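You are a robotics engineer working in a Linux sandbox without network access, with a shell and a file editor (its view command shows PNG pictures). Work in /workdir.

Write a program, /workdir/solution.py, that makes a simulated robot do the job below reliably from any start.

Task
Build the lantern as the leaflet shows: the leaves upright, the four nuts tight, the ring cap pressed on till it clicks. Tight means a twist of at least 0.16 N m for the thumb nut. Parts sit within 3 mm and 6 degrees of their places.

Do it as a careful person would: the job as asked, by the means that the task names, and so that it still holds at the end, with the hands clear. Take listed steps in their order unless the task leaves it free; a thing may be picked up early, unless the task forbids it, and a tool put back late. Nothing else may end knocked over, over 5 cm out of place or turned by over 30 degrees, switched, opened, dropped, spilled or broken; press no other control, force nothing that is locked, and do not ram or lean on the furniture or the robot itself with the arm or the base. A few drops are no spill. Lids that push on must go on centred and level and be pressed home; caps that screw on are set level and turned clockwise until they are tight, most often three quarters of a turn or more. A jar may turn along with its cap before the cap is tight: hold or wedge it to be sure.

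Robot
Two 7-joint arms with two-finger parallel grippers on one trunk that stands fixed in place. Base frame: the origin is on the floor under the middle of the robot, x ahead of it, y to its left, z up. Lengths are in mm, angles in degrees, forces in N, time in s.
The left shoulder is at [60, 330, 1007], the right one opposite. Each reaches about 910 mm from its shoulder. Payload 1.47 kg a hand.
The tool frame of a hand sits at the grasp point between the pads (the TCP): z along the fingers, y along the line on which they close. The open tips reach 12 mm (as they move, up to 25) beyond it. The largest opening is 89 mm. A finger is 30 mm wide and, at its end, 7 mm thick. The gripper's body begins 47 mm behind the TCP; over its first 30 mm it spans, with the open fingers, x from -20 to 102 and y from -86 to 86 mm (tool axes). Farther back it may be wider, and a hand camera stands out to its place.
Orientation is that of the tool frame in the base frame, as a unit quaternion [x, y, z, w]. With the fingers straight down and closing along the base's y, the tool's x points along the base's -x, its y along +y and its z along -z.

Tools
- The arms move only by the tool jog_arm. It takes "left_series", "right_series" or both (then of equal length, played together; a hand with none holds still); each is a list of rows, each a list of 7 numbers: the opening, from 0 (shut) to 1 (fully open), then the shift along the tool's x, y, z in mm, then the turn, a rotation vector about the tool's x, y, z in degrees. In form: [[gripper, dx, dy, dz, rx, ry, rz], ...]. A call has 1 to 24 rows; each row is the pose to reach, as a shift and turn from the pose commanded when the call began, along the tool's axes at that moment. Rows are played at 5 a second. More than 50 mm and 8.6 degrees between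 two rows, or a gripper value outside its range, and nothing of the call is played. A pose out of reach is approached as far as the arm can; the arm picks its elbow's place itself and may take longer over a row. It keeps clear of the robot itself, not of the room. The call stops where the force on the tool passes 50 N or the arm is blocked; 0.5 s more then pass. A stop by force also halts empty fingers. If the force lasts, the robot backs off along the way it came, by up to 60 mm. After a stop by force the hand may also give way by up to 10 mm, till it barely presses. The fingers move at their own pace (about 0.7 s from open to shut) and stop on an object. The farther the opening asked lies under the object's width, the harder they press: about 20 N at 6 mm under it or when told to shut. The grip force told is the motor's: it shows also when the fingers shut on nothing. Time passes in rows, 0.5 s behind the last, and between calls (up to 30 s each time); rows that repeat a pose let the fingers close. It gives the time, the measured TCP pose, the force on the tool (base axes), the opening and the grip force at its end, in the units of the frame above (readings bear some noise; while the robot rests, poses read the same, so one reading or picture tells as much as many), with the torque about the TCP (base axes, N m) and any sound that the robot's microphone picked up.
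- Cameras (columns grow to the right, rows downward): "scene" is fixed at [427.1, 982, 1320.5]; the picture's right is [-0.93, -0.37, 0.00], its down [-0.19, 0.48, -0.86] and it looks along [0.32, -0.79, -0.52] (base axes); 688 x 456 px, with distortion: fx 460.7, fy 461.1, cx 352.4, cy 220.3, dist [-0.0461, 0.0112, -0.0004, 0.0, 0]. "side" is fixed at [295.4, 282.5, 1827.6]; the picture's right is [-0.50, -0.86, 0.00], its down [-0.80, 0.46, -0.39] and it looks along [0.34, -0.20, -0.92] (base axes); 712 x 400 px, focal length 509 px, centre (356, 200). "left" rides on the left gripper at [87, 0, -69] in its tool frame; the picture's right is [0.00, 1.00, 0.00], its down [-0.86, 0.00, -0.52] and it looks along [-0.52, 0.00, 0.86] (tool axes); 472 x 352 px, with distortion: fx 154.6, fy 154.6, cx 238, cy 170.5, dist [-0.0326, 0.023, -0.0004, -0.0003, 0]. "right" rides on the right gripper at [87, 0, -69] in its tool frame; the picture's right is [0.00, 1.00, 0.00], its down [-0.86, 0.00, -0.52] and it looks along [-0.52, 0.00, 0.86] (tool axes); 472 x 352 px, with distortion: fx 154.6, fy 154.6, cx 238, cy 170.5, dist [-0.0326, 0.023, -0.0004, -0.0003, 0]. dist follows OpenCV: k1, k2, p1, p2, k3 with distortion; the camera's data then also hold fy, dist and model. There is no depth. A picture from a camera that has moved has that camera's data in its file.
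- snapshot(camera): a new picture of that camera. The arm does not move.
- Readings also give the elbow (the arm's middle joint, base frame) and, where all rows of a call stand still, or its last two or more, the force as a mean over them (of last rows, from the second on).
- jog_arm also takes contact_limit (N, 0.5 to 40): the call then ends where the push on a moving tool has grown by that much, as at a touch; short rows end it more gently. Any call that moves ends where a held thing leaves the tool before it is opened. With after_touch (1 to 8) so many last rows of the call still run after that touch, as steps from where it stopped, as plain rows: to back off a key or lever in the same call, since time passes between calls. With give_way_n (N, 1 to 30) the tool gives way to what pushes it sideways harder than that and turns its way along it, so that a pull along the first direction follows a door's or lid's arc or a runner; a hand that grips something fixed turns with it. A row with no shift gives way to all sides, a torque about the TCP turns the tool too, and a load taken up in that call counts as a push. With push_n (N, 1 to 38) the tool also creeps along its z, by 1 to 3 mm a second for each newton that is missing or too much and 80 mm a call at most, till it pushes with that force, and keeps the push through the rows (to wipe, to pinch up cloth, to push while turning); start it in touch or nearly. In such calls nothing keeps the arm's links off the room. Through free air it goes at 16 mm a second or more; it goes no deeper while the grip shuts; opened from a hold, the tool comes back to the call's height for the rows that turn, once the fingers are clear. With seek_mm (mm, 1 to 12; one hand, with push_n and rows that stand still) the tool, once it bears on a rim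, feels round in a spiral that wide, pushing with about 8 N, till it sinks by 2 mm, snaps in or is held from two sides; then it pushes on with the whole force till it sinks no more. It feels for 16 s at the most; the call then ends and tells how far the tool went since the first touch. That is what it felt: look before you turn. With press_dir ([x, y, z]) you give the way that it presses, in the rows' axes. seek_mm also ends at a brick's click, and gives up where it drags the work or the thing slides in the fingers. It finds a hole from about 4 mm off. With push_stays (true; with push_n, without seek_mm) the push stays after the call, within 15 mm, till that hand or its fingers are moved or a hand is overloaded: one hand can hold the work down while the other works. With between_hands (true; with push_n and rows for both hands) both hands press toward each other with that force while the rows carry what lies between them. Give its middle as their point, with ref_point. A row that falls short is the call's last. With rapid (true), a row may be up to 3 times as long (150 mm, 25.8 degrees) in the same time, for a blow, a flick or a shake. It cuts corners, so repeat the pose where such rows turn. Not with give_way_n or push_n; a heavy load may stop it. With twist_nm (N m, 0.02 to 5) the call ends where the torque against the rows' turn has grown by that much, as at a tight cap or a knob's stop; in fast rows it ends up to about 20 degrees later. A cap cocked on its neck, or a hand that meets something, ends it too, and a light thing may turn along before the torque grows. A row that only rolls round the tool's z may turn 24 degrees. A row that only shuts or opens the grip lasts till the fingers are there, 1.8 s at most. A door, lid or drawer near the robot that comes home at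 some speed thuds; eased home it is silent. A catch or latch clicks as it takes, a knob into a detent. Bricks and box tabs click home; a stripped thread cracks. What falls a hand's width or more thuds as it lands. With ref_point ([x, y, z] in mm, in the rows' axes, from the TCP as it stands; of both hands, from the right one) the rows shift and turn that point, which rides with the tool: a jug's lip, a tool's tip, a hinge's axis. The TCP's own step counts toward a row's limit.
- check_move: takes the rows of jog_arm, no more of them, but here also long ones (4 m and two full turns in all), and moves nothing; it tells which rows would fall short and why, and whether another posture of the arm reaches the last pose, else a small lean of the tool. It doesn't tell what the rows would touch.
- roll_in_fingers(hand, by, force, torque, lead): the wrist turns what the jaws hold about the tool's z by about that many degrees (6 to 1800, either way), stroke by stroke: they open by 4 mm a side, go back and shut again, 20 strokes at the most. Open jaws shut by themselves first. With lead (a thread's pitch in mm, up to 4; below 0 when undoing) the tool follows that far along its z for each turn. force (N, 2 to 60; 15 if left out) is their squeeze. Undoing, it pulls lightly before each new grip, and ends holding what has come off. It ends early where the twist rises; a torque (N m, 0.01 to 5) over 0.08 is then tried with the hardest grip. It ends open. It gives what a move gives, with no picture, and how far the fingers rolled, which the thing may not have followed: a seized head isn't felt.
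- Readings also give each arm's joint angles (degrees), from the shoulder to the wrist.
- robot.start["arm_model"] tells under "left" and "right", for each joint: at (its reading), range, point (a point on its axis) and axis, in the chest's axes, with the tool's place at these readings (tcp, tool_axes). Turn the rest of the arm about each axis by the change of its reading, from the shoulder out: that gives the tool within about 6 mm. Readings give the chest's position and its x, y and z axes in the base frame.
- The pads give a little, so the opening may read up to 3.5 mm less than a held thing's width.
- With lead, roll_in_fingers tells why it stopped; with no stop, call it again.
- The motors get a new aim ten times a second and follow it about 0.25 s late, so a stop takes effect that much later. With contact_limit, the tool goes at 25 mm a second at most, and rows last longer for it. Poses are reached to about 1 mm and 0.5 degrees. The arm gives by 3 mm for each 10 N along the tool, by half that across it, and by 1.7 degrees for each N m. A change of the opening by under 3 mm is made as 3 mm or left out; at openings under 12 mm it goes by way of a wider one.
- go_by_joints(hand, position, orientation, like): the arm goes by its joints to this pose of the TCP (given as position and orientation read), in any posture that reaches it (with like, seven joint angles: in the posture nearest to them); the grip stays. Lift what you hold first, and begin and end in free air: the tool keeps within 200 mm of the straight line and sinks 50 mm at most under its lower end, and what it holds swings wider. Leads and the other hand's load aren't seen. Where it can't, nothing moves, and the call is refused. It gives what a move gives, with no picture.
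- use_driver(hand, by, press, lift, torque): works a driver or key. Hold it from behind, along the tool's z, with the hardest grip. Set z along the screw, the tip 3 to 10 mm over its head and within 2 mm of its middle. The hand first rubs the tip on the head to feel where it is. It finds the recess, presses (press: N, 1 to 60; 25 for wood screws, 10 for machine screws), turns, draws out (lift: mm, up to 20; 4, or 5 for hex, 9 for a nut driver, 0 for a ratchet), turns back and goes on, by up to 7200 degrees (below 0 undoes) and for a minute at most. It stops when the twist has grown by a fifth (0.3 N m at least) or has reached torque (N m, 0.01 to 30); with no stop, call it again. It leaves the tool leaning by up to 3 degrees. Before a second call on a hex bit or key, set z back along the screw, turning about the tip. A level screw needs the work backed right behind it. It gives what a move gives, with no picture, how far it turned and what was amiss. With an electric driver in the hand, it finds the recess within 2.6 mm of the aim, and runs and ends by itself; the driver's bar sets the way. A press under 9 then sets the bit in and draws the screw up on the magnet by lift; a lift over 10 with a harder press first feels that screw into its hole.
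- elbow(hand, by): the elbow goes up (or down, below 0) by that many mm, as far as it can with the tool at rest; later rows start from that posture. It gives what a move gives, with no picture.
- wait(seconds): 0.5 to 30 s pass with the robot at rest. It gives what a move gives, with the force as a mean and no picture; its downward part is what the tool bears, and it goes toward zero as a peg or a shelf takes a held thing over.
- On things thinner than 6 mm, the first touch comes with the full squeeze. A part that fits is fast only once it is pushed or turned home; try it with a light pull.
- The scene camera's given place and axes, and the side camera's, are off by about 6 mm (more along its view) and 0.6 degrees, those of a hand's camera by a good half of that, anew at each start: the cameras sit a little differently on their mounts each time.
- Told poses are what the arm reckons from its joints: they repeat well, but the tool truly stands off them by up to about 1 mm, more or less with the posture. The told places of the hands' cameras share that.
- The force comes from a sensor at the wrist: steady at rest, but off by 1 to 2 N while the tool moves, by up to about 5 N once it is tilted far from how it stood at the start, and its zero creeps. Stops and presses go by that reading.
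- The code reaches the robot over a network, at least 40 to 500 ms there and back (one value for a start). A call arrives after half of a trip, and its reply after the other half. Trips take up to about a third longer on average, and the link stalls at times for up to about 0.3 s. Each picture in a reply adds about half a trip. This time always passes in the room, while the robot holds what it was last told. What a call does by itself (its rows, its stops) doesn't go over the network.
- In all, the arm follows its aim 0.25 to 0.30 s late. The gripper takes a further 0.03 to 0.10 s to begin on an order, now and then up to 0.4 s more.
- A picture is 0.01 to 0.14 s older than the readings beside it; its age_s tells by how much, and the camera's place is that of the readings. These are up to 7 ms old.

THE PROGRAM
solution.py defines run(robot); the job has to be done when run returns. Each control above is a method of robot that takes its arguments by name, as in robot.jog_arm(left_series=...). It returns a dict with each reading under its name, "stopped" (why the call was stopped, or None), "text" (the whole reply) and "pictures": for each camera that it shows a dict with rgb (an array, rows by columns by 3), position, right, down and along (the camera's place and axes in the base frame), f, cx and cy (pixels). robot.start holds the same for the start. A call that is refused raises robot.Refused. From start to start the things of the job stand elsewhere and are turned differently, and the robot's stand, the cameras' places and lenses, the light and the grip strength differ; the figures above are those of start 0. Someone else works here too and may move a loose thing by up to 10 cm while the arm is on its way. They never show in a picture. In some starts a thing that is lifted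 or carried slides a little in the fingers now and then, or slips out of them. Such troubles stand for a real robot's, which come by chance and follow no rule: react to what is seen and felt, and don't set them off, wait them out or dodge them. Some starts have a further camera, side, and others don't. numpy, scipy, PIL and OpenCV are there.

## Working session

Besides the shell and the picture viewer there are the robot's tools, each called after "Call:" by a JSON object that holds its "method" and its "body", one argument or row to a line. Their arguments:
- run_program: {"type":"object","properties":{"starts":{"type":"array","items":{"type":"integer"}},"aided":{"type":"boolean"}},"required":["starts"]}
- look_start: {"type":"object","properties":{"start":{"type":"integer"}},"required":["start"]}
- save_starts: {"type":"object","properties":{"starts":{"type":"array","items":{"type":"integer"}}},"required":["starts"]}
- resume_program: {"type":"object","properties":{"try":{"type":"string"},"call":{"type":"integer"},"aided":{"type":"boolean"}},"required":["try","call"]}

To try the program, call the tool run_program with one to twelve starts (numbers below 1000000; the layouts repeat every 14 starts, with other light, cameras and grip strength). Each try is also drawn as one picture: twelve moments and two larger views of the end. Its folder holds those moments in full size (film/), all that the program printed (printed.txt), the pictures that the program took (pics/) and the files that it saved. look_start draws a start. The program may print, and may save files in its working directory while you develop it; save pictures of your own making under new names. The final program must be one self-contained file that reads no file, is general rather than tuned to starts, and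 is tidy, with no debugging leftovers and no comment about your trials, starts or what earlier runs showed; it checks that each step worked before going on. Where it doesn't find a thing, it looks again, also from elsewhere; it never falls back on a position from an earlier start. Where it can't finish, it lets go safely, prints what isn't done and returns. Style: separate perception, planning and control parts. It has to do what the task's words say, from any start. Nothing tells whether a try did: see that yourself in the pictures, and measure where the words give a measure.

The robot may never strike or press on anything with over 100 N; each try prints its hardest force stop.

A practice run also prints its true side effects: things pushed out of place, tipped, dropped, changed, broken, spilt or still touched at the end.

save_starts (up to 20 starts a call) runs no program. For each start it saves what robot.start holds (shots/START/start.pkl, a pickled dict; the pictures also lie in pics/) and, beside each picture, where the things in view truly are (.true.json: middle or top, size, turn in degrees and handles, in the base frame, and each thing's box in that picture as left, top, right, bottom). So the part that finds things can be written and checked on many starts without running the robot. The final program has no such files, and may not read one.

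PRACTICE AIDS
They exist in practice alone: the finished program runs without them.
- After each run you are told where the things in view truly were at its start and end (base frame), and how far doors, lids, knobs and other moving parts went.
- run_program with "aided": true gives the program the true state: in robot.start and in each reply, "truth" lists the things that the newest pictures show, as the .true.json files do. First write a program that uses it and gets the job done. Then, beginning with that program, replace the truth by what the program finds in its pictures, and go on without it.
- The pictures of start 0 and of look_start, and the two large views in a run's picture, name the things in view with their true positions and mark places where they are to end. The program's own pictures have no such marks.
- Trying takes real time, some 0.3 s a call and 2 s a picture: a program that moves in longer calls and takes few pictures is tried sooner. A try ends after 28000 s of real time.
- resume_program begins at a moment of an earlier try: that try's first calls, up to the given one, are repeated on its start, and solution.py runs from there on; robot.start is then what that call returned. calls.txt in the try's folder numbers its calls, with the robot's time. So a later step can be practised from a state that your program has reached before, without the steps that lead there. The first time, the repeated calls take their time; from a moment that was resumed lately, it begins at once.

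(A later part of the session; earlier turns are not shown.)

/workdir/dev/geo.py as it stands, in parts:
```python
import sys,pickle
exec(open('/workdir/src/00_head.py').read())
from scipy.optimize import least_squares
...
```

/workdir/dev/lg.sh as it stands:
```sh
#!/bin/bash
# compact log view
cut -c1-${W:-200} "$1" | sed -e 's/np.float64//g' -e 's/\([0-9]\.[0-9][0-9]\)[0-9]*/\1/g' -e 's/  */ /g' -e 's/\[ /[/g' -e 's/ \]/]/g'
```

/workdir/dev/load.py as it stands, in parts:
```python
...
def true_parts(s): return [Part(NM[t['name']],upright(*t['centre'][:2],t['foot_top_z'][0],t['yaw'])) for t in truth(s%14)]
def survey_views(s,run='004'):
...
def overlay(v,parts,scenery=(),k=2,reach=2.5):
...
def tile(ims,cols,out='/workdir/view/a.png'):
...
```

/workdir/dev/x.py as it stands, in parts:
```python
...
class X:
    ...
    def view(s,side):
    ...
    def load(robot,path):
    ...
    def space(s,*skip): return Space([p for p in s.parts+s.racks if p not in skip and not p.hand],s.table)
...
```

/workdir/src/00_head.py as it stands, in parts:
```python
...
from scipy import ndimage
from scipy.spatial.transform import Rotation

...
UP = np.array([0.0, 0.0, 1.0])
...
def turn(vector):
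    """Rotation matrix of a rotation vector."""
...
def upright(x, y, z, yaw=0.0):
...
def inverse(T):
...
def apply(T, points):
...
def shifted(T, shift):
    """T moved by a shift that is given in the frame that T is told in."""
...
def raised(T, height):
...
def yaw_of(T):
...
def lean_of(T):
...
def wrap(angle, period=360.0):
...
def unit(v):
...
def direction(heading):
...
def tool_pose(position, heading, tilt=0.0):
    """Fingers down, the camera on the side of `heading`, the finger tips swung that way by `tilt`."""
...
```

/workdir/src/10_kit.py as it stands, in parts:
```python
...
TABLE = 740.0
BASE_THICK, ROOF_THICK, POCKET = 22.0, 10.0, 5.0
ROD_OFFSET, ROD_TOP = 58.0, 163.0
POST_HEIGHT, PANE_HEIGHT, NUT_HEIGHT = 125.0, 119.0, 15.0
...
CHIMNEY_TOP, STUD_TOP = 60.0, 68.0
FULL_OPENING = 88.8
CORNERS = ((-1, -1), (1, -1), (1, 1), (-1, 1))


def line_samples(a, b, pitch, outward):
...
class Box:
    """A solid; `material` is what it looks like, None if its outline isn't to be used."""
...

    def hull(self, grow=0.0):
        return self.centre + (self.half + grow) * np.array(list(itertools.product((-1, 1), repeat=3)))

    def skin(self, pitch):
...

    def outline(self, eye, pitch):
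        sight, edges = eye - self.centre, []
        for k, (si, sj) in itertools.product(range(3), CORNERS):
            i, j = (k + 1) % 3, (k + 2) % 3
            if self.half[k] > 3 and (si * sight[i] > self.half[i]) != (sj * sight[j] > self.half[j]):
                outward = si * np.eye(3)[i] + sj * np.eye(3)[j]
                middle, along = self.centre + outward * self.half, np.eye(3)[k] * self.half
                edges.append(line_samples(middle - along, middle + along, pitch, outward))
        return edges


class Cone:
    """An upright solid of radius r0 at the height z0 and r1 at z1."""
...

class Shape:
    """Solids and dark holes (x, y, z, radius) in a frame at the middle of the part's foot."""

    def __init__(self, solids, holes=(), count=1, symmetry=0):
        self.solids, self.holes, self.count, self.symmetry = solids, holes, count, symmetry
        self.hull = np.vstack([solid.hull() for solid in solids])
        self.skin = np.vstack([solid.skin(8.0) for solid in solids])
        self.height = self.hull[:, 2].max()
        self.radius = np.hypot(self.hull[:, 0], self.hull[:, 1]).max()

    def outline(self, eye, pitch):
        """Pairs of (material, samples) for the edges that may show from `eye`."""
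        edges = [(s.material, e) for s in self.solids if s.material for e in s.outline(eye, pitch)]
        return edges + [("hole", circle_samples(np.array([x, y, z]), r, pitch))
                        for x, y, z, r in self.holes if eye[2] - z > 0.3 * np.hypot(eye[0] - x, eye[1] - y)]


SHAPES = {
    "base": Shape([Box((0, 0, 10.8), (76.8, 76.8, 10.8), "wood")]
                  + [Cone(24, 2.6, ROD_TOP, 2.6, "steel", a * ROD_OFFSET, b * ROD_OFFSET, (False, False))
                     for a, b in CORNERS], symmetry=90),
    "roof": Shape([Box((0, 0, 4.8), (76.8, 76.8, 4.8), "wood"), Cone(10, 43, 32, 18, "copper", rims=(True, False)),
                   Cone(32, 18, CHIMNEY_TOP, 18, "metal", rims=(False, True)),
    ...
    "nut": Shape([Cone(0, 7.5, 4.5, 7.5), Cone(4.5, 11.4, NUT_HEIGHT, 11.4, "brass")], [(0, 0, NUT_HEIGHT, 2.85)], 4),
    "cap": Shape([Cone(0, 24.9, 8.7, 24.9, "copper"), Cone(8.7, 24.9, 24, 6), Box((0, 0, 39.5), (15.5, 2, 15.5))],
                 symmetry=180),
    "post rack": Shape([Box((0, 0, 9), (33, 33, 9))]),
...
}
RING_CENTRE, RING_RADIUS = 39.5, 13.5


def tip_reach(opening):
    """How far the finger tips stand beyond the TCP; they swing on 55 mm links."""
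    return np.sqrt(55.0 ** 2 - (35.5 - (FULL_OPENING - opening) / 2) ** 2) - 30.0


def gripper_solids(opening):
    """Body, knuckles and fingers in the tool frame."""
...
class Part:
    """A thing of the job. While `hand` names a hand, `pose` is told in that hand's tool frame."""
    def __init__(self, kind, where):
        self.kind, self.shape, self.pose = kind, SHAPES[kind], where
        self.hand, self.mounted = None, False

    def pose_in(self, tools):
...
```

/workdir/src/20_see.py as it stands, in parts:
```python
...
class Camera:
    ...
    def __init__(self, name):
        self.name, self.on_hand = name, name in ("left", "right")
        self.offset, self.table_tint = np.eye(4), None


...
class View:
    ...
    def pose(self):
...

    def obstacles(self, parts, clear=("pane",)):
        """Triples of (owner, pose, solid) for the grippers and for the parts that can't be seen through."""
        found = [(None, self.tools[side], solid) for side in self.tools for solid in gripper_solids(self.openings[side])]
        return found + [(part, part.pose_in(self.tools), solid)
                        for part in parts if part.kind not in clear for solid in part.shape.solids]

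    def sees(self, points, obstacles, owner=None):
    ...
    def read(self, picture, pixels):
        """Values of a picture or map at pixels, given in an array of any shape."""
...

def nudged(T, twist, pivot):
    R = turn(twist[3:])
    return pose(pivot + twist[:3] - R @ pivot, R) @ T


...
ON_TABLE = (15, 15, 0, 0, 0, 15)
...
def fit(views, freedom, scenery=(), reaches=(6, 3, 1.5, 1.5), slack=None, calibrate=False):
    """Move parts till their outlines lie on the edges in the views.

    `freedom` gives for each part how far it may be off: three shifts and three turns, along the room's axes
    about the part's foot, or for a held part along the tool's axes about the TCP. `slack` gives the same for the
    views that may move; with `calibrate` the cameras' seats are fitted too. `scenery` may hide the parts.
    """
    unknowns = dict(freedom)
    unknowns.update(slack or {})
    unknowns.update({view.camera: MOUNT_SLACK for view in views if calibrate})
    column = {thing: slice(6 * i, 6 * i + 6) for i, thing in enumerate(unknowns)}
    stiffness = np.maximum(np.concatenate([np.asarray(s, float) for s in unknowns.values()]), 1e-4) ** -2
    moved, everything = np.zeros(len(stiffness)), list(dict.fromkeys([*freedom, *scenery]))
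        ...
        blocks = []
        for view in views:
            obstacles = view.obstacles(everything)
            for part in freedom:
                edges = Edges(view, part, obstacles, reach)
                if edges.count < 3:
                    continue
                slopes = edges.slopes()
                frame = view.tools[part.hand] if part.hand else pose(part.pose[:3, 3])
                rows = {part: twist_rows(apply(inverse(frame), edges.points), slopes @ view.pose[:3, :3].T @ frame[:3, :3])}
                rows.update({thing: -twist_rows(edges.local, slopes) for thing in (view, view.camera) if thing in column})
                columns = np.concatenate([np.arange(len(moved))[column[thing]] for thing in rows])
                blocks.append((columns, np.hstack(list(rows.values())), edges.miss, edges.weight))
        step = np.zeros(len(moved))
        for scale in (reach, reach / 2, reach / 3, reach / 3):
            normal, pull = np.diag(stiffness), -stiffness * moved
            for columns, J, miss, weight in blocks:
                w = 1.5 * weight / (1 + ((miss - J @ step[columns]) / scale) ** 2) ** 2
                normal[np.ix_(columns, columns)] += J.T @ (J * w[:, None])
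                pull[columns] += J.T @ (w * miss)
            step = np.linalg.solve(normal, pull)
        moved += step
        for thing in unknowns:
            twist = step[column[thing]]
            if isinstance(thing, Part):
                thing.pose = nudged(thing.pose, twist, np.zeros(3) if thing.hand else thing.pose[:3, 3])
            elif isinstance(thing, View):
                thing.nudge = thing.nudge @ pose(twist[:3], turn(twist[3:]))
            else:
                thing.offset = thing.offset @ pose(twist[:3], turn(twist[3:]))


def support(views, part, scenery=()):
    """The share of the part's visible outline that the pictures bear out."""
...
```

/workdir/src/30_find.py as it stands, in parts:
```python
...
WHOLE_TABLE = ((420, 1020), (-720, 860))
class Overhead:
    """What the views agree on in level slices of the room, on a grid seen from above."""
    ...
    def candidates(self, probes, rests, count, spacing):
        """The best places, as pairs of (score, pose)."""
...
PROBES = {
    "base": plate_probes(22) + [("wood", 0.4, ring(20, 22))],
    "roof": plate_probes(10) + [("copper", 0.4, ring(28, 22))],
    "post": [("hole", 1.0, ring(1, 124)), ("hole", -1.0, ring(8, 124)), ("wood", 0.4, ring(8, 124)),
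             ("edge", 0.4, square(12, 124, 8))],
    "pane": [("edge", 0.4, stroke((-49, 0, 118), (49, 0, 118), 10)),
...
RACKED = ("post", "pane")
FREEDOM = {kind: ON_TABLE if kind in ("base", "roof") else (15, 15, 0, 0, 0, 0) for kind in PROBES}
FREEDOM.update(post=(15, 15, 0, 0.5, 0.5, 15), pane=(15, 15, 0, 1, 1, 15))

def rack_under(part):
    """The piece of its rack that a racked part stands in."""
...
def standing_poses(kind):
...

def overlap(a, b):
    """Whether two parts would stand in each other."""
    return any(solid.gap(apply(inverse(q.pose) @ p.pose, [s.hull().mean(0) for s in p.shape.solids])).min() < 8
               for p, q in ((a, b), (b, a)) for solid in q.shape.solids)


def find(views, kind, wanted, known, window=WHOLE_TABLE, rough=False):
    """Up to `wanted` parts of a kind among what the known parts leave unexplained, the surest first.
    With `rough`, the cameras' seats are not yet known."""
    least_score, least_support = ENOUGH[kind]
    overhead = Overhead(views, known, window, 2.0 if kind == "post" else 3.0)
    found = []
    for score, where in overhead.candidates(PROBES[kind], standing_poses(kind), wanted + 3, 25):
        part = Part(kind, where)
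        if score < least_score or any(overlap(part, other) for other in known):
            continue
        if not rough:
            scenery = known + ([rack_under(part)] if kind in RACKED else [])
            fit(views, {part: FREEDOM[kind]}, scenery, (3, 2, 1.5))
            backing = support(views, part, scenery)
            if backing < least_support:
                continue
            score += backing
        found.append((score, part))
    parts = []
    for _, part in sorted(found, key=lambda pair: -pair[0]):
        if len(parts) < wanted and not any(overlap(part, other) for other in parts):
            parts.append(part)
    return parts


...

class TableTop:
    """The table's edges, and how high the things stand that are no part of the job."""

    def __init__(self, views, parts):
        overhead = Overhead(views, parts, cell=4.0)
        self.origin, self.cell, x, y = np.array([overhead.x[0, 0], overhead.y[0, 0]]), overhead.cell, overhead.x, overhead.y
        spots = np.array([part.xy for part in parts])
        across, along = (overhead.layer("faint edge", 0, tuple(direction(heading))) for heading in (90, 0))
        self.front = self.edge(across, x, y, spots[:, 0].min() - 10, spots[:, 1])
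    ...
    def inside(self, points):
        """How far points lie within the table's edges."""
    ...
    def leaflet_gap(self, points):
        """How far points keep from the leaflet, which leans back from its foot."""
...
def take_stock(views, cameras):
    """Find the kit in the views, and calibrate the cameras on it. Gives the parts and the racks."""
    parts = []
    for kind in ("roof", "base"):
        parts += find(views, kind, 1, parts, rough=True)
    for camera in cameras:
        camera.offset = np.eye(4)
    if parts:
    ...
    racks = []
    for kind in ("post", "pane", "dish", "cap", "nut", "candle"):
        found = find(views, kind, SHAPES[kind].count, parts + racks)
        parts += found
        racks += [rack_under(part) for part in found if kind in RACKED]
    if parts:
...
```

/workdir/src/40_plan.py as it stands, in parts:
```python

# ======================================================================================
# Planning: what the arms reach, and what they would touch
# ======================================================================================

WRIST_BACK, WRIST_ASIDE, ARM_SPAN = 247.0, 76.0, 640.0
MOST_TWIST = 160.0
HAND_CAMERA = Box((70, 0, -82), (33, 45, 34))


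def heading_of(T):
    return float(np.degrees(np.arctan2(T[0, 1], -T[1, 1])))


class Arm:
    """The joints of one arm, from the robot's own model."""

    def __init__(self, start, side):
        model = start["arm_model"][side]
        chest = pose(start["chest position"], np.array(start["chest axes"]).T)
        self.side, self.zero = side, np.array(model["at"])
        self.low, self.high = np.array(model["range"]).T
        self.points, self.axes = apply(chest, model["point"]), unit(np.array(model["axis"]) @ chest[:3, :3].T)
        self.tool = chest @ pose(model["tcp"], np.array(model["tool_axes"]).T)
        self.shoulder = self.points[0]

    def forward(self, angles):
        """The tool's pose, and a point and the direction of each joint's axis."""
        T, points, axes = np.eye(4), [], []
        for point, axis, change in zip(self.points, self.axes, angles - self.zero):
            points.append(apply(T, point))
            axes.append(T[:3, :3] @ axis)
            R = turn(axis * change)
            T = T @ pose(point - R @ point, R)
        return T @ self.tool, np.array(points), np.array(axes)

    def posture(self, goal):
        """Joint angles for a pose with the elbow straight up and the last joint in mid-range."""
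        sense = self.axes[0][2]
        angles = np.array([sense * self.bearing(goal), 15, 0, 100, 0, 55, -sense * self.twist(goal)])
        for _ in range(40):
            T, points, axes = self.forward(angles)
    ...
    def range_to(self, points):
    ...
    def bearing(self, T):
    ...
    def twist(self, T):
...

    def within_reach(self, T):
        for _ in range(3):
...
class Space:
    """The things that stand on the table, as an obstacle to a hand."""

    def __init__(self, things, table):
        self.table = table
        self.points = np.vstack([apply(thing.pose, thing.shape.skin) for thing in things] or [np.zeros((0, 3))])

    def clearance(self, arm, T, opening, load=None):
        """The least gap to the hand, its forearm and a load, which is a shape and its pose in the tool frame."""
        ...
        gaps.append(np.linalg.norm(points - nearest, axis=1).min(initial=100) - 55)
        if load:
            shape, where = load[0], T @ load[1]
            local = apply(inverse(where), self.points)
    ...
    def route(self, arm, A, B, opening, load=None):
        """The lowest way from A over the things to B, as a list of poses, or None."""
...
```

View /workdir/view/a.png

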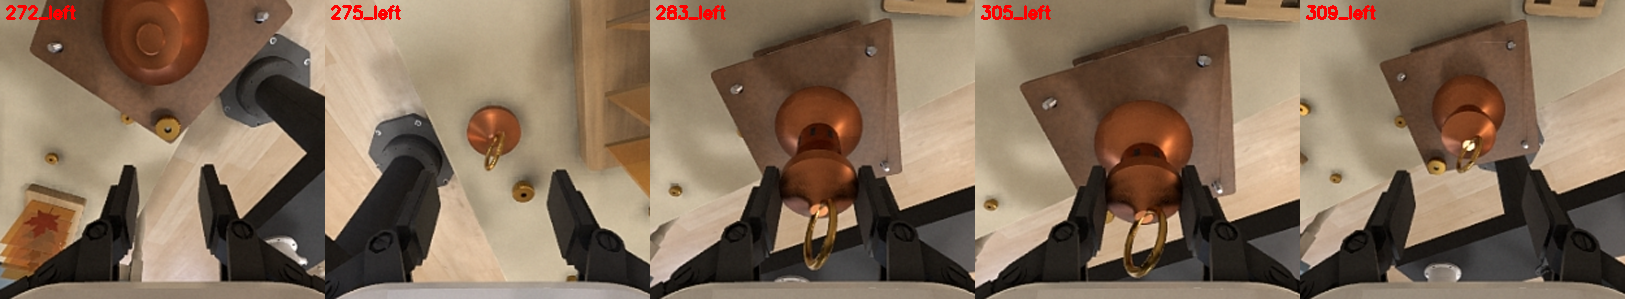

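```bash
cd /workdir
python - <<'E'
p='/workdir/src/10_kit.py'; s=open(p).read()
s=s.replace('''    def hull(self, grow=0.0):
        return self.centre + (self.half + grow) * np.array(list(itertools.product((-1, 1), repeat=3)))
''','''    def moved(self, T):
        return Box(apply(T, self.centre), np.abs(T[:3, :3]) @ self.half, self.material)

    def hull(self, grow=0.0):
        return self.centre + (self.half + grow) * BOX_CORNERS
''')
s=s.replace('''CORNERS = ((-1, -1), (1, -1), (1, 1), (-1, 1))
''','''CORNERS = ((-1, -1), (1, -1), (1, 1), (-1, 1))
BOX_CORNERS = np.array(list(itertools.product((-1, 1), repeat=3)))
''')
s=s.replace('''    def hull(self, grow=0.0):
        return np.vstack([circle_samples''','''    def moved(self, T):
        x, y, z = apply(T, self.axis)
        return Cone(self.z0 + z, self.r0, self.z1 + z, self.r1, self.material, x, y, self.rims)

    def hull(self, grow=0.0):
        return np.vstack([circle_samples''')
s=s.replace('''class Shape:
''','''class Hoop(Box):
    """A ring of wire that stands upright and fills this box."""

    def moved(self, T):
        box = super().moved(T)
        return Hoop(box.centre, box.half, self.material)

    def hides(self, points, eye, grow):
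        return np.zeros(len(points), bool)

    def outline(self, eye, pitch):
        wire, level = self.half.min(), np.eye(3)[self.half[:2].argmax()]
        angles = np.radians(np.arange(-50, 231, 20))[:, None]
        middle = self.centre + (self.half[2] - wire) * (np.cos(angles) * level + np.sin(angles) * UP)
        tangent = np.cos(angles) * UP - np.sin(angles) * level
        aside = unit(np.cross(tangent, eye - middle))
        return [np.hstack([middle + sign * wire * aside, tangent, sign * aside]) for sign in (-1, 1)]


class Shape:
''')
s=s.replace('''    def outline(self, eye, pitch):
        """Pairs of''','''    def joined(self, other, seat):
        """This shape with another one mounted on it, at right angles."""
        return Shape(self.solids + [solid.moved(seat) for solid in other.solids], symmetry=self.symmetry)

    def outline(self, eye, pitch):
        """Pairs of''')
s=s.replace('''Cone(8.7, 24.9, 24, 6), Box((0, 0, 39.5), (15.5, 2, 15.5))],
                 symmetry=180),''','''Cone(8.7, 24.9, 24, 6),
                  Hoop((0, 0, 39.5), (15.5, 2, 15.5), "brass")], symmetry=180),''')
s=s.replace("RING_CENTRE, RING_RADIUS = 39.5, 13.5\n","""
# Where each part belongs, in the base's frame, in the leaflet's order.
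POST_FOOT = BASE_THICK - POCKET
ROOF_FOOT = POST_FOOT + POST_HEIGHT
SEATS = {
    "dish": [upright(0, 0, POST_FOOT)],
    "candle": [upright(0, 0, POST_FOOT + 4)],
    "post": [upright(0, 0, POST_FOOT, yaw) @ upright(-ROD_OFFSET, -ROD_OFFSET, 0) for yaw in range(0, 360, 90)],
    "pane": [upright(0, 0, BASE_THICK, yaw) @ upright(0, ROD_OFFSET, 0) for yaw in range(0, 360, 90)],
    "roof": [upright(0, 0, ROOF_FOOT)],
    "nut": [upright(a * ROD_OFFSET, b * ROD_OFFSET, ROOF_FOOT + ROOF_THICK) for a, b in CORNERS],
    "cap": [upright(0, 0, ROOF_FOOT + CHIMNEY_TOP)],
}
""")
s=s.replace("        self.hand, self.mounted = None, False\n","        self.hand = None\n")
s=s.replace('''        self.kind, self.shape, self.pose = kind, SHAPES[kind], where
        self.hand = None
''','''        self.kind, self.shape, self.pose, self.hand = kind, SHAPES[kind], where, None
''')
open(p,'w').write(s)

p='/workdir/src/20_see.py'; s=open(p).read()
s=s.replace('''    def obstacles(self, parts, clear=("pane",)):
        """Triples of (owner, pose, solid) for the grippers and for the parts that can't be seen through."""
        found = [(None, self.tools[side], solid) for side in self.tools for solid in gripper_solids(self.openings[side])]
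        return found + [(part, part.pose_in(self.tools), solid)
                        for part in parts if part.kind not in clear for solid in part.shape.solids]
''','''    def obstacles(self, parts, clear=("film",)):
        """Triples of (owner, pose, solid) for the grippers and for the parts, but for what can be seen through."""
        found = [(None, self.tools[side], solid) for side in self.tools for solid in gripper_solids(self.openings[side])]
        found += [(None, self.tools[side], HAND_CAMERA) for side in self.tools if side != self.camera.name]
        for part in parts:
            where = part.pose_in(self.tools)
            found += [(part, where, solid) for solid in part.shape.solids if solid.material not in clear]
        return found
''')
s=s.replace('''        self.name, self.on_hand = name, name in ("left", "right")
        self.offset, self.table_tint = np.eye(4), None
''','''        self.name, self.offset, self.table_tint = name, np.eye(4), None
''')
s=s.replace('''    `freedom` gives for each part how far it may be off: three shifts and three turns, along the room's axes
    about the part's foot, or for a held part along the tool's axes about the TCP.''','''    `freedom` gives for each part how far it may be off: three shifts and three turns, in the part's own
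    frame, or for a held part in the tool's.''')
s=s.replace("frame = view.tools[part.hand] if part.hand else pose(part.pose[:3, 3])","frame = view.tools[part.hand] if part.hand else part.pose")
s=s.replace('''            twist = step[column[thing]]
            if isinstance(thing, Part):
                thing.pose = nudged(thing.pose, twist, np.zeros(3) if thing.hand else thing.pose[:3, 3])
            elif isinstance(thing, View):
                thing.nudge = thing.nudge @ pose(twist[:3], turn(twist[3:]))
            else:
                thing.offset = thing.offset @ pose(twist[:3], turn(twist[3:]))
''','''            change = pose(step[column[thing]][:3], turn(step[column[thing]][3:]))
            if isinstance(thing, Part):
                thing.pose = change @ thing.pose if thing.hand else thing.pose @ change
            elif isinstance(thing, View):
                thing.nudge = thing.nudge @ change
            else:
                thing.offset = thing.offset @ change
''')
i=s.index("def nudged"); j=s.index("RIGID =")
s=s[:i]+s[j:]
open(p,'w').write(s)

p='/workdir/src/40_plan.py'; s=open(p).read()
s=s.replace("HAND_CAMERA = Box((70, 0, -82), (33, 45, 34))\n","")
open(p,'w').write(s)
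p='/workdir/src/10_kit.py'; s=open(p).read()
s=s.replace('''def tip_reach(opening):''','''HAND_CAMERA = Box((70, 0, -82), (33, 45, 34))


def tip_reach(opening):''')
s=s.replace('''

HAND_CAMERA''','''HAND_CAMERA''').replace("}\nHAND_CAMERA","}\n\nHAND_CAMERA")
open(p,'w').write(s)
E
sed -n '/^SEATS/,/^def tip_reach/p' src/10_kit.py; python dev/test_find.py 5 8 | cut -c1-700
python - <<'E'
exec(open('/workdir/dev/load.py').read())
vs=survey_views(5)[:10]; parts,racks=take_stock(vs,{v.camera for v in vs})
for p in parts:
    if p.kind=='pane': print(p.pose[:3,3],yaw_of(p.pose))
known=[p for p in parts if p.kind in('base','roof','post')]
for sc,w in Overhead(vs,known).candidates(PROBES['pane'],standing_poses('pane'),9,25):
    p=Part('pane',w); fit(vs,{p:FREEDOM['pane']},known+[rack_under(p)],(3,2,1.5)); print('%.2f'%sc,w[:3,3],yaw_of(w),'%.2f'%support(vs,p,known+[rack_under(p)]),p.pose[:2,3])
tile([overlay(v,parts,racks,1) for v in vs[5:]],3)
E
```

```text
SEATS = {
    "dish": [upright(0, 0, POST_FOOT)],
    "candle": [upright(0, 0, POST_FOOT + 4)],
    "post": [upright(0, 0, POST_FOOT, yaw) @ upright(-ROD_OFFSET, -ROD_OFFSET, 0) for yaw in range(0, 360, 90)],
    "pane": [upright(0, 0, BASE_THICK, yaw) @ upright(0, ROD_OFFSET, 0) for yaw in range(0, 360, 90)],
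    "roof": [upright(0, 0, ROOF_FOOT)],
    "nut": [upright(a * ROD_OFFSET, b * ROD_OFFSET, ROOF_FOOT + ROOF_THICK) for a, b in CORNERS],
    "cap": [upright(0, 0, ROOF_FOOT + CHIMNEY_TOP)],
}

HAND_CAMERA = Box((70, 0, -82), (33, 45, 34))


def tip_reach(opening):
5 17 8.9s roof 0.8/-0 s0.85 | base 1.0/-0 s0.92 | post 0.7/g0.8/0 s0.89 | post 1.4/g0.9/-1 s0.84 | post 1.0/g0.4/-0 s0.76 | post 1.2/g0.6/-0 s0.89 | pane 0.7/0 s0.85 | pane 1.8/-0 s0.72 | pane 2.1/0 s0.61 | pane 886.3/-83 s0.47 | dish 0.8 s0.88 | cap 0.9 s0.58 | nut 332.3 s0.98 | nut 0.9 s0.94 | nut 1.1 s0.86 | nut 0.3 s0.81 | cand 0.3 s0.94 [ 479.24    0.   -605.71   -0.08 -690.92   -0.01]
8 17 9.0s roof 1.5/-0 s0.87 | base 0.9/0 s0.93 | post 2.4/g0.0/-1 s0.99 | post 1.9/g0.2/-1 s0.78 | post 1.2/g0.7/1 s0.80 | post 1.0/g0.2/-0 s0.90 | pane 1.2/0 s0.82 | pane 1.2/1 s0.75 | pane 3.2/-1 s0.56 | pane 1.1/0 s0.50 | dish 1.3 s0.82 | cap 1.3 s0.59 | nut 0.7 s0.95 | nut 1.0 s0.96 | nut 1.6 s0.94 | nut 162.1 s0.94 | cand 1.2 s0.81 [ 530.7     0.   -595.36    0.   -601.66    0.  ]
[585.8  296.67 746.01] 174.08683045480777
[600.51 440.71 746.02] 173.82387602248312
[595.09 392.84 745.99] 174.1002956679683
[ 734.75 -577.68  746.  ] 90.93737675899855
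0.62 [585. 294. 746.] 172.0 0.85 [585.8  296.62]
0.59 [603. 435. 746.] 172.0 0.73 [600.78 440.11]
0.56 [594. 393. 746.] 176.0 0.60 [595.2  392.49]
0.45 [ 804. -519.  746.] 116.00000000000001 0.50 [ 804.95 -525.15]
0.43 [ 735. -576.  746.] 92.0 0.47 [ 734.55 -577.6 ]
0.42 [591. 342. 746.] 176.0 0.54 [590.85 343.72]
0.40 [ 471. -162.  746.] 152.0 0.21 [ 469.41 -159.64]
0.40 [ 816. -543.  746.] 116.00000000000001 0.42 [ 810.89 -537.81]
0.35 [ 792. -495.  746.] 116.00000000000001 0.32 [ 790.81 -495.04]
```

View /workdir/view/a.png

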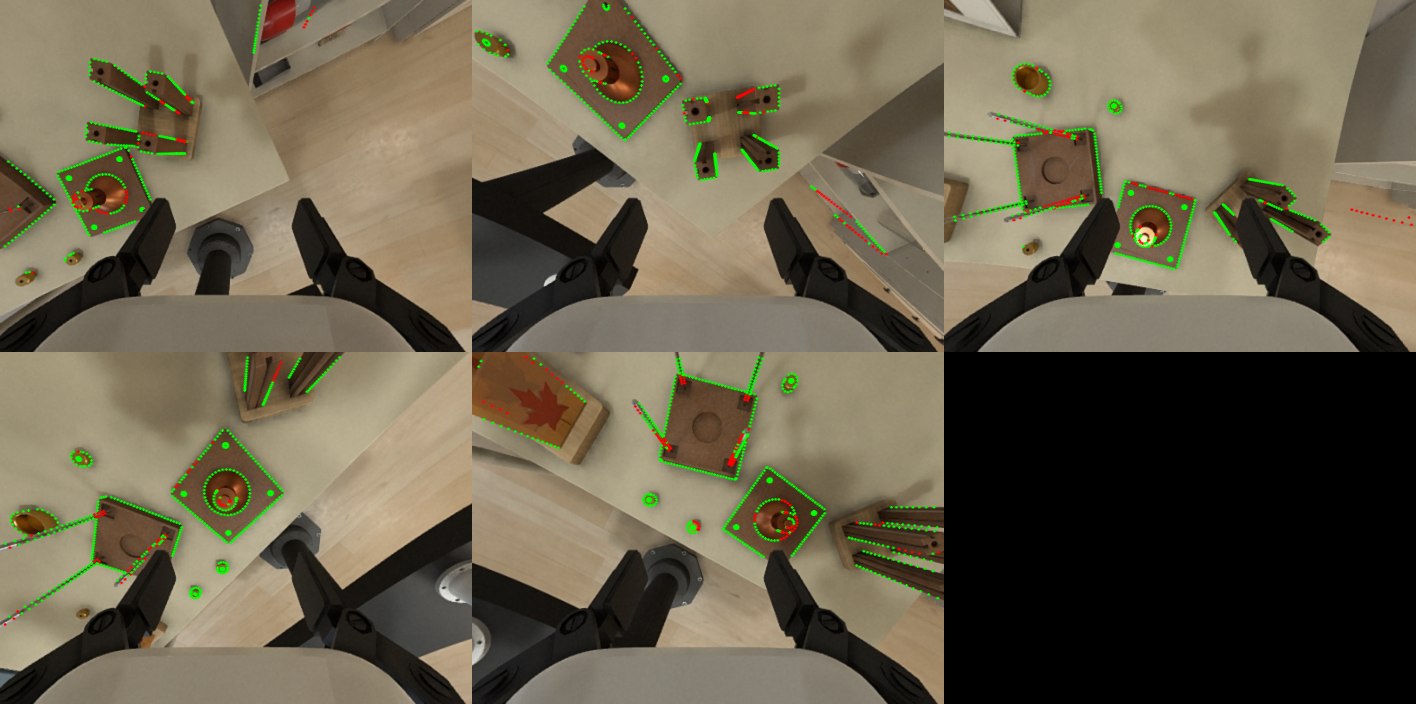

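```bash
cd /workdir && python - <<'E'
p='/workdir/src/30_find.py'; s=open(p).read()
s=s.replace('''FREEDOM = {kind: ON_TABLE if kind in ("base", "roof") else (15, 15, 0, 0, 0, 0) for kind in PROBES}
''','''FREEDOM = {kind: ON_TABLE if SHAPES[kind].symmetry else (15, 15, 0, 0, 0, 0) for kind in PROBES}
''')
s=s.replace('''def overlap(a, b):''','''def around(xy, reach):
    return tuple((centre - reach, centre + reach) for centre in xy)


def overlap(a, b):''')
s=s.replace('''            scenery = known + ([rack_under(part)] if kind in RACKED else [])
''','''            scenery = known + ([rack_under(part)] if kind in RACKED else [])
            if kind == "cap":
                orient_cap(views, part, scenery)
''')
s=s.replace('''class TableTop:''','''def orient_cap(views, cap, scenery):
    """Turn the cap's frame so that its ring stands as it does in the pictures."""
    trials = [Part("cap", cap.pose @ upright(0, 0, 0, yaw)) for yaw in range(0, 180, 6)]
    scenery = [part for part in scenery if part is not cap]
    cap.pose = max(trials, key=lambda trial: support(views, trial, scenery)).pose


class TableTop:''')
s=s.replace('''        found = find(views, kind, SHAPES[kind].count, parts + racks)
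''','''        surest = find(views, kind, 1, parts + racks) if kind in RACKED else []
        found = find(views, kind, SHAPES[kind].count, parts + racks, around(surest[0].xy, 190) if surest else WHOLE_TABLE)
''')
open(p,'w').write(s)

p='/workdir/src/40_plan.py'; s=open(p).read()
s=s.replace('''    def within_reach(self, T):''','''    def footprint(self, T):
        """Points along the arm as it is seen from above."""
        wrist = T[:3, 3] - WRIST_BACK * T[:3, 2]
        return np.vstack([np.linspace(self.shoulder, wrist, 12), np.linspace(wrist, T[:3, 3], 6),
                          apply(T, [HAND_CAMERA.centre])])[:, :2]

    def within_reach(self, T):''')
s=s.replace('''        self.shoulder = self.points[0]
''','''        self.shoulder = self.points[0]
        self.park = tool_pose((420, 430 * np.sign(self.shoulder[1]), 1050), 0)
''')
s=s.replace('''    """The things that stand on the table, as an obstacle to a hand."""

    def __init__(self, things, table):
        self.table = table
''','''    """The things that stand on the table, and the arms with their tools at `stances`, as obstacles to a hand."""

    def __init__(self, things, table, stances):
        self.table, self.footprints = table, {arm: arm.footprint(T) for arm, T in stances.items()}
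''')
s=s.replace('''        if load:
            shape, where''','''        own = arm.footprint(T)
        gaps += [np.linalg.norm(own[:, None] - theirs, axis=2).min() - ARMS_APART
                 for other, theirs in self.footprints.items() if other is not arm]
        if load:
            shape, where''')
s=s.replace("MOST_TWIST = 160.0\n","MOST_TWIST, ARMS_APART = 160.0, 140.0\n")
i=s.index("# ======================================================================================\n# Planning: grips")
s=s[:i]+'''# ======================================================================================
# Planning: grips, and who carries what
# ======================================================================================

class Grip:
    """How a kind of part is taken: across what width, between which heights over its foot, from which sides,
    how much wider the fingers open, and how far it is lifted before it goes anywhere."""

    def __init__(self, width, tip_height, top, heading_step, play, lift):
        self.width, self.tip_height, self.top = width, tip_height, top
        self.headings, self.opening, self.lift = range(0, 360, heading_step), width + play, lift

    def tool(self, heading, tilt):
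        """The tool's pose in the part's frame. The line of contact passes through the middle of the pads."""
        T, sine = tool_pose((0, 0, 0), heading, tilt), np.sin(np.radians(tilt))
        aside = np.clip(0.5 * min(self.top - self.tip_height, 35) * sine, -10, 10)
        tip = (self.tip_height + (15 - abs(aside)) * abs(sine)) * UP
        return shifted(T, tip + aside * T[:3, 0] - tip_reach(self.width) * T[:3, 2])


GRIPS = {
    "base": Grip(6, 130, ROD_TOP, 15, 24, 6),
    "dish": Grip(54, 7.5, 20, 15, 18, 25),
    "candle": Grip(42, 38, 70, 15, 22, 25),
    "post": Grip(24, 89, POST_HEIGHT, 90, 16, 28),
    "pane": Grip(3, 91, PANE_HEIGHT, 180, 19, 28),
    "roof": Grip(36, 35, CHIMNEY_TOP, 15, 24, 25),
    "nut": Grip(23, 3.5, NUT_HEIGHT, 15, 19, 25),
    "cap": Grip(48, 2.0, 9, 36, 22, 25),
}
TILTS = (0, 6, -6, 12, -12, 18, 24, 30, 36, 42, 48)


class Fitting:
    """How a kind of part goes on: how high over its seat it meets the lantern, from how high it is brought down,
    by what steps it may be turned there, and with which tilts of the hand."""

    def __init__(self, entry, rise, symmetry, tilts=TILTS):
        self.entry, self.rise, self.symmetry, self.tilts = entry, rise, symmetry, tilts


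FITTINGS = {
    "dish": Fitting(5, 165, 15, (0,)),
    "candle": Fitting(16, 160, 15, (0,)),
    "post": Fitting(ROD_TOP - POST_FOOT, ROD_TOP - POST_FOOT + 16, 360),
    "pane": Fitting(ROOF_FOOT - BASE_THICK, ROD_TOP - BASE_THICK + 12, 180),
    "roof": Fitting(ROD_TOP - ROOF_FOOT, ROD_TOP - ROOF_FOOT + 24, 90),
    "nut": Fitting(ROD_TOP - ROOF_FOOT - ROOF_THICK, 30, 15, (0,)),
    "cap": Fitting(STUD_TOP - CHIMNEY_TOP, 30, 90, (0, 6, 12)),
}
ON_THE_TABLE = Fitting(0, 30, 15)


class Carry:
    """A plan: `arm` takes `part` with the tool at `hold` in the part's frame and brings it to `goal`."""

    def __init__(self, cost, arm, part, hold, goal):
        self.cost, self.arm, self.part, self.hold, self.goal = cost, arm, part, hold, goal


def look_height(part):
    """How far over its grip the hand stops for a last look at a part."""
    return part.shape.height - GRIPS[part.kind].tip_height + 20


def visit_cost(arm, space, T, opening, rise):
    """How awkward it is to come down to the pose T from `rise` above it; infinite if it can't be done."""
    spare, twist = min(arm.spare(T), arm.spare(raised(T, rise))), abs(arm.twist(T))
    if spare < 0 or twist > MOST_TWIST:
        return np.inf
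    gap = np.inf
    for height in np.linspace(0, rise, int(rise / 50) + 2):
        gap = min(gap, space.clearance(arm, raised(T, height), opening))
        if gap < 2:
            return np.inf
    return 0.4 * max(30 - spare, 0) + 0.02 * max(150 - spare, 0) + 0.03 * twist + 1.5 * max(15 - gap, 0)


class Planner:
    """Plans the carrying of one part; it remembers what each way of taking and of putting it costs."""

    def __init__(self, arms, space, part):
        self.arms, self.space, self.part, self.grip, self.costs = arms, space, part, GRIPS[part.kind], {}

    def cost(self, arm, where, heading, tilt, rise):
        key = (arm, where.tobytes(), heading % 360, tilt)
        if key not in self.costs:
            self.costs[key] = visit_cost(arm, self.space, where @ self.grip.tool(heading, tilt), self.grip.opening, rise)
        return self.costs[key]

    def carry(self, goal, fitting):
        """The best way to bring the part to `goal`, or None."""
        part, grip, options = self.part, self.grip, []
        for tilt, arm in itertools.product(fitting.tilts, self.arms):
            if options and min(option.cost for option in options) < 0.5 * abs(tilt) + 4:
                break
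            for heading in grip.headings:
                take = self.cost(arm, part.pose, heading, tilt, look_height(part)) + 0.5 * abs(tilt)
                for yaw in range(0, 360, fitting.symmetry) if take < np.inf else ():
                    cost = take + self.cost(arm, goal, heading + yaw, tilt, fitting.rise)
                    if cost < np.inf:
                        options.append(Carry(cost, arm, part, grip.tool(heading, tilt), goal @ upright(0, 0, 0, yaw)))
        for option in sorted(options, key=lambda option: option.cost)[:12]:
            lifted, hovering = raised(part.pose @ option.hold, grip.lift), raised(option.goal @ option.hold, fitting.rise)
            if self.space.route(option.arm, lifted, hovering, grip.width, (part.shape, inverse(option.hold))):
                return option
        return None


def pair_up(planners, goals, fitting):
    """Share the parts out among the goals. Gives the pair to begin with, as two indices, and its plan or None."""
    plans = [[planner.carry(goal, fitting) for goal in goals] for planner in planners]
    costs = np.array([[plan.cost if plan else 1e3 for plan in row] for row in plans])
    i, j = min(zip(*linear_sum_assignment(costs)), key=lambda pair: costs[pair])
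    return i, j, plans[i][j]


def free_spots(arms, space, part, keep_out=None):
    """Places on the table where a part is easy to take again, the nearest first."""
    spots = np.array([(x, y, TABLE) for x in range(480, 800, 15) for y in range(-600, 700, 15)], float)
    radius, ranges = part.shape.radius, np.min([arm.range_to(spots) for arm in arms], 0)
    good = (space.table.inside(spots) > radius + 25) & (space.table.leaflet_gap(spots) > radius + 50) & (ranges < 660)
    if keep_out:
        good &= keep_out(spots) > radius + 8
    room = np.full(len(spots), 100.0)
    for above, margin in ((0, 22), (45, 50)):
        points = space.points[space.points[:, 2] >= TABLE + above, :2]
        if len(points):
            room = np.minimum(room, KDTree(points).query(spots[:, :2])[0] - radius - margin)
    cost = np.linalg.norm(spots[:, :2] - part.xy, axis=1) + 8 * np.maximum(25 - room, 0)
    chosen = []
    for spot in spots[good & (room > 0)][cost[good & (room > 0)].argsort()]:
        if all(np.linalg.norm(spot - other) > 45 for other in chosen):
            chosen.append(spot)
    return [pose(spot) for spot in chosen]


def lookout(arm, mount, target, azimuth, aside, above):
    """The tool's pose for a look at `target` from that side, with the target well clear of the fingers."""
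    T = tool_pose((0, 0, 0), azimuth + 180, np.degrees(np.arctan2(aside, above)) + 6)
    return shifted(T, target + aside * direction(azimuth) + above * UP - (T @ mount)[:3, 3])


def lookouts(arm, mount, space, target, asides, least_above):
    """Pairs of (azimuth, tool pose) for the looks at `target` that an arm can take."""
    top = max(space.points[:, 2].max(initial=TABLE), TABLE + ROD_TOP)
    for azimuth, aside in itertools.product(range(0, 360, 15), asides):
        T = lookout(arm, mount, target, azimuth, aside, max(least_above, top + 150 - target[2]))
        wrist = T[:3, 3] - WRIST_BACK * T[:3, 2]
        if (arm.spare(T) > 15 and abs(arm.twist(T)) < 75 and wrist[0] > 210 and arm.range_to(wrist) > 270
                and space.clearance(arm, T, FULL_OPENING) > 15):
            yield azimuth, T


# ======================================================================================
# Planning: where the base should stand
# ======================================================================================

TRAILER_LENGTHS = (130.0, 200.0)
PLATE = Box((0, 0, 0), (77, 77, 1e4))
SMALL = ("dish", "candle", "nut", "cap")


def towed(start, rod, end, length, share=1.0):
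    """Pose of the base after its rod (a point in its frame) is drawn that share of the straight way to `end`."""
    first = apply(start, rod)
    way = (end - first) * (1, 1, 0)
    behind = np.degrees(np.arctan2(-way[1], -way[0]))
    angle = np.radians(wrap(yaw_of(start) + np.degrees(np.arctan2(-rod[1], -rod[0])) - behind))
    swing = 2 * np.arctan(np.tan(angle / 2) * np.exp(-share * np.linalg.norm(way) / length)) - angle
    return pose(first + share * way, turn((0, 0, np.degrees(swing))) @ start[:3, :3]) @ pose(-rod)


def site_cost(site, arms, suppliers, table):
    """How awkward the lantern is to build with its base at `site`; infinite if it can't be done.
    `suppliers` names the arm that reaches the posts and the one that reaches the panes."""
    overhang = -table.inside(apply(site, PLATE.hull())).min()
    rods = np.array([(site @ seat)[:3, 3] for seat in SEATS["nut"]])
    farthest = np.min([arm.range_to(rods) for arm in arms], 0).max()
    tilts = []
    for kind, period in (("post", 90), ("pane", 180)):
        for seat in SEATS[kind]:
            T, arm = site @ seat, suppliers[kind]
            use = np.cos(np.radians(wrap(yaw_of(T) - arm.bearing(T), period)))
            tilts.append(max(arm.range_to(T[:3, 3]) - 645, 0) / (4.3 * max(use, 0.05)))
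    if overhang > 30 or farthest > 680 or max(tilts) > 36:
        return np.inf
    return max(overhang + 15, 0) + 0.5 * max(farthest - 640, 0) + 0.25 * sum(tilts) + 0.5 * max(tilts)


class Tow:
    """A plan to draw the base by one rod to `end`, and the room that this takes."""

    def __init__(self, start, rod, end):
        self.rod, self.end = rod, end
        self.sites = [towed(start, rod, end, length) for length in TRAILER_LENGTHS]
        self.lane = [towed(start, rod, end, length, share) for length in TRAILER_LENGTHS for share in np.linspace(0.15, 1, 6)]

    @staticmethod
    def gap(poses, points):
        return np.min([PLATE.gap(apply(inverse(T), points)) for T in poses], 0)

    def room(self, points):
        """How far points keep from where the base passes and from where the hands will work."""
        return np.minimum(self.gap(self.lane, points) - 15, self.gap(self.sites, points) - 45)

    def in_the_way(self, parts):
        return [part for part in parts if self.room(part.pose[None, :3, 3])[0] < part.shape.radius]


def plan_tows(base, arms, suppliers, fixed, loose):
    """Ways to draw the base to a good site, the best first. `fixed` is the space of all that stays."""
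    options, low = [], fixed.points[fixed.points[:, 2] < TABLE + 30]
    for seat in SEATS["nut"]:
        rod = seat[:3, 3] * (1, 1, 0)
        first, leading = apply(base.pose, rod), unit(base.pose[:3, :3] @ rod)
        for x, y in itertools.product(range(480, 700, 15), range(-150, 280, 15)):
            end = np.array([x, y, TABLE])
            if unit(end - first) @ leading < 0.3:
                continue
            sites = [towed(base.pose, rod, end, length) for length in TRAILER_LENGTHS]
            cost = max(site_cost(site, arms, suppliers, fixed.table) for site in sites)
            if cost < np.inf:
                tow = Tow(base.pose, rod, end)
                lane_gap, site_gap = (tow.gap(poses, low).min(initial=99) for poses in (tow.lane, tow.sites))
                if lane_gap > 10:
                    cost += 10 * len(tow.in_the_way(loose)) + max(30 - lane_gap, 0) + 0.5 * max(45 - site_gap, 0)
                    options.append((cost + 10 * (1 - unit(end - first) @ leading), tow))
    return sorted(options, key=lambda option: option[0])


def plan_rod_grip(arms, space, base, tow):
    """The arm and the tool's pose in the base's frame for a tow, or None."""
    grip, options = GRIPS["base"], []
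    way = tow.end - apply(base.pose, tow.rod)
    for arm, tilt, heading in itertools.product(arms, TILTS, grip.headings):
        hold = pose(tow.rod) @ grip.tool(heading, tilt)
        T = base.pose @ hold
        cost = 0.5 * abs(tilt) + visit_cost(arm, space, T, grip.opening, look_height(base))
        if cost < np.inf and arm.spare(raised(shifted(T, way), 60)) > 10:
            options.append((cost + 0.05 * abs(arm.twist(shifted(T, way))), arm, hold))
    return min(options, key=lambda option: option[0])[1:] if options else None
'''
open(p,'w').write(s)
p='/workdir/src/00_head.py'; s=open(p).read()
s=s.replace("from scipy.spatial.transform","from scipy.optimize import linear_sum_assignment\nfrom scipy.spatial import KDTree\nfrom scipy.spatial.transform")
open(p,'w').write(s)
E
cat > dev/test_site.py <<'E'
exec(open('/workdir/dev/load.py').read())
ims=[]
for s in (1,2,3,4,5,6,7,8,9,11):
    try: parts,racks,table=pickle.load(open(f'/tmp/stock{s}.pkl','rb')); parts=[Part(*p) for p in parts]; racks=[Part(*p) for p in racks]; T=TableTop.__new__(TableTop); T.__dict__=table; table=T
    except FileNotFoundError:
        vs=survey_views(s)[:10]; parts,racks=take_stock(vs,{v.camera for v in vs}); table=TableTop(vs,parts+racks)
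        pickle.dump(([(p.kind,p.pose) for p in parts],[(p.kind,p.pose) for p in racks],table.__dict__),open(f'/tmp/stock{s}.pkl','wb'))
    st=pickle.load(open(f'/workdir/shots/{s}/start.pkl','rb')); arms=[Arm(st,k) for k in ('left','right')]
    base=[p for p in parts if p.kind=='base'][0]; sup={'post':arms[1],'pane':arms[0]}; stances={a:a.park for a in arms}
    loose=[p for p in parts if p.kind in SMALL]; t0=time.time()
    fixed=Space([p for p in parts+racks if p is not base and p not in loose],table,stances)
    tows=plan_tows(base,arms,sup,fixed,loose); t1=time.time()
    cap=[p for p in parts if p.kind=='cap'][0]; tc=[q for q in true_parts(s) if q.kind=='cap'][0]
    print(s,len(parts),'cap yaw err %.0f'%wrap(yaw_of(cap.pose)-yaw_of(tc.pose),180),'now %.0f'%site_cost(base.pose,arms,sup,table),len(tows),'%.1fs'%(t1-t0),end=' ')
    im=np.full((320,700,3),255,np.uint8); px=lambda P: np.stack([350-P[:,1]/2+25,(1040-P[:,0])/2],1).astype(np.int32)
    gx,gy=np.meshgrid(1040-2*np.arange(320.),(375-np.arange(700.))*2,indexing='ij'); G=np.stack([gx.ravel(),gy.ravel(),0*gx.ravel()+740],1)
    im[(table.inside(G)<0).reshape(320,700)]=200; im[(table.leaflet_gap(G)<0).reshape(320,700)]=(255,220,200)
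    for p in parts+racks:
        for u in px(apply(p.pose,p.shape.skin)): cv2.circle(im,tuple(u.tolist()),1,(0,0,0) if p.kind not in SMALL else (0,140,255),-1)
    if tows:
        c,tow=tows[0]; g=plan_rod_grip(arms,Space(parts+racks,table,stances),base,tow)
        print('cost %.0f'%c,[(T[:2,3],round(yaw_of(T))) for T in tow.sites],[p.kind for p in tow.in_the_way(loose)],g and (g[0].side,round(heading_of(base.pose@g[1])),round(180-lean_of(g[1]))),'%.1fs'%(time.time()-t1))
        for T in tow.lane: cv2.polylines(im,[px(apply(T,[(a*77,b*77,0) for a,b in CORNERS]))],True,(0,160,0),1)
        for u in px(np.array([T[:3,3] for T in free_spots(arms,Space(parts+racks,table,stances),cap,tow.room)]).reshape(-1,3)): cv2.circle(im,tuple(u.tolist()),3,(255,0,0),-1)
    else: print()
    cv2.putText(im,str(s),(5,20),0,0.7,(0,0,255),2); ims.append(im)
tile(ims,2)
E
python dev/test_site.py
```

```text
1 17 cap yaw err 5 now inf 22 0.7s cost 88 [(array([566.73, 114.79]), -16), (array([562.54, 121.54]), -10)] ['nut', 'nut', 'candle'] ('left', -35, 0) 0.3s
2 17 cap yaw err 1 now inf 25 0.5s cost 89 [(array([586.92,  46.5 ]), 25), (array([588.71,  51.93]), 29)] ['dish', 'nut', 'nut', 'nut'] ('right', 32, 18) 0.2s
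3 17 cap yaw err -4 now inf 19 0.6s cost 94 [(array([576.91,  49.33]), 48), (array([576.95,  48.43]), 47)] ['dish', 'nut', 'nut', 'candle'] ('left', -30, 6) 0.4s
4 17 cap yaw err 1 now inf 11 0.5s cost 92 [(array([577.01,  28.37]), 44), (array([577.  ,  31.84]), 46)] ['dish', 'nut', 'nut'] ('left', -33, 18) 0.2s
5 17 cap yaw err -1 now inf 27 0.7s cost 65 [(array([603.06, 109.82]), 27), (array([601.68, 105.88]), 24)] ['nut', 'nut'] ('left', -29, 0) 0.4s
6 17 cap yaw err -0 now inf 33 0.9s cost 76 [(array([606.92, 145.84]), 42), (array([605.92, 136.61]), 36)] ['dish', 'nut', 'nut'] ('left', -29, 0) 0.4s
7 17 cap yaw err -2 now inf 84 0.8s cost 50 [(array([559.88, -50.18]), 97), (array([553.56, -57.43]), 91)] [] ('right', 31, 0) 0.6s
8 17 cap yaw err 0 now inf 0 0.3s 
9 17 cap yaw err 3 now inf 24 0.8s cost 61 [(array([589.15, 143.48]), 120), (array([583.66, 128.9 ]), 109)] ['nut'] ('left', -25, 0) 0.4s
11 17 cap yaw err 4 now inf 90 1.0s cost 72 [(array([584.61,  34.07]), -20), (array([582.45,  38.45]), -17)] ['dish', 'nut', 'nut'] ('left', -30, 18) 0.2s
```

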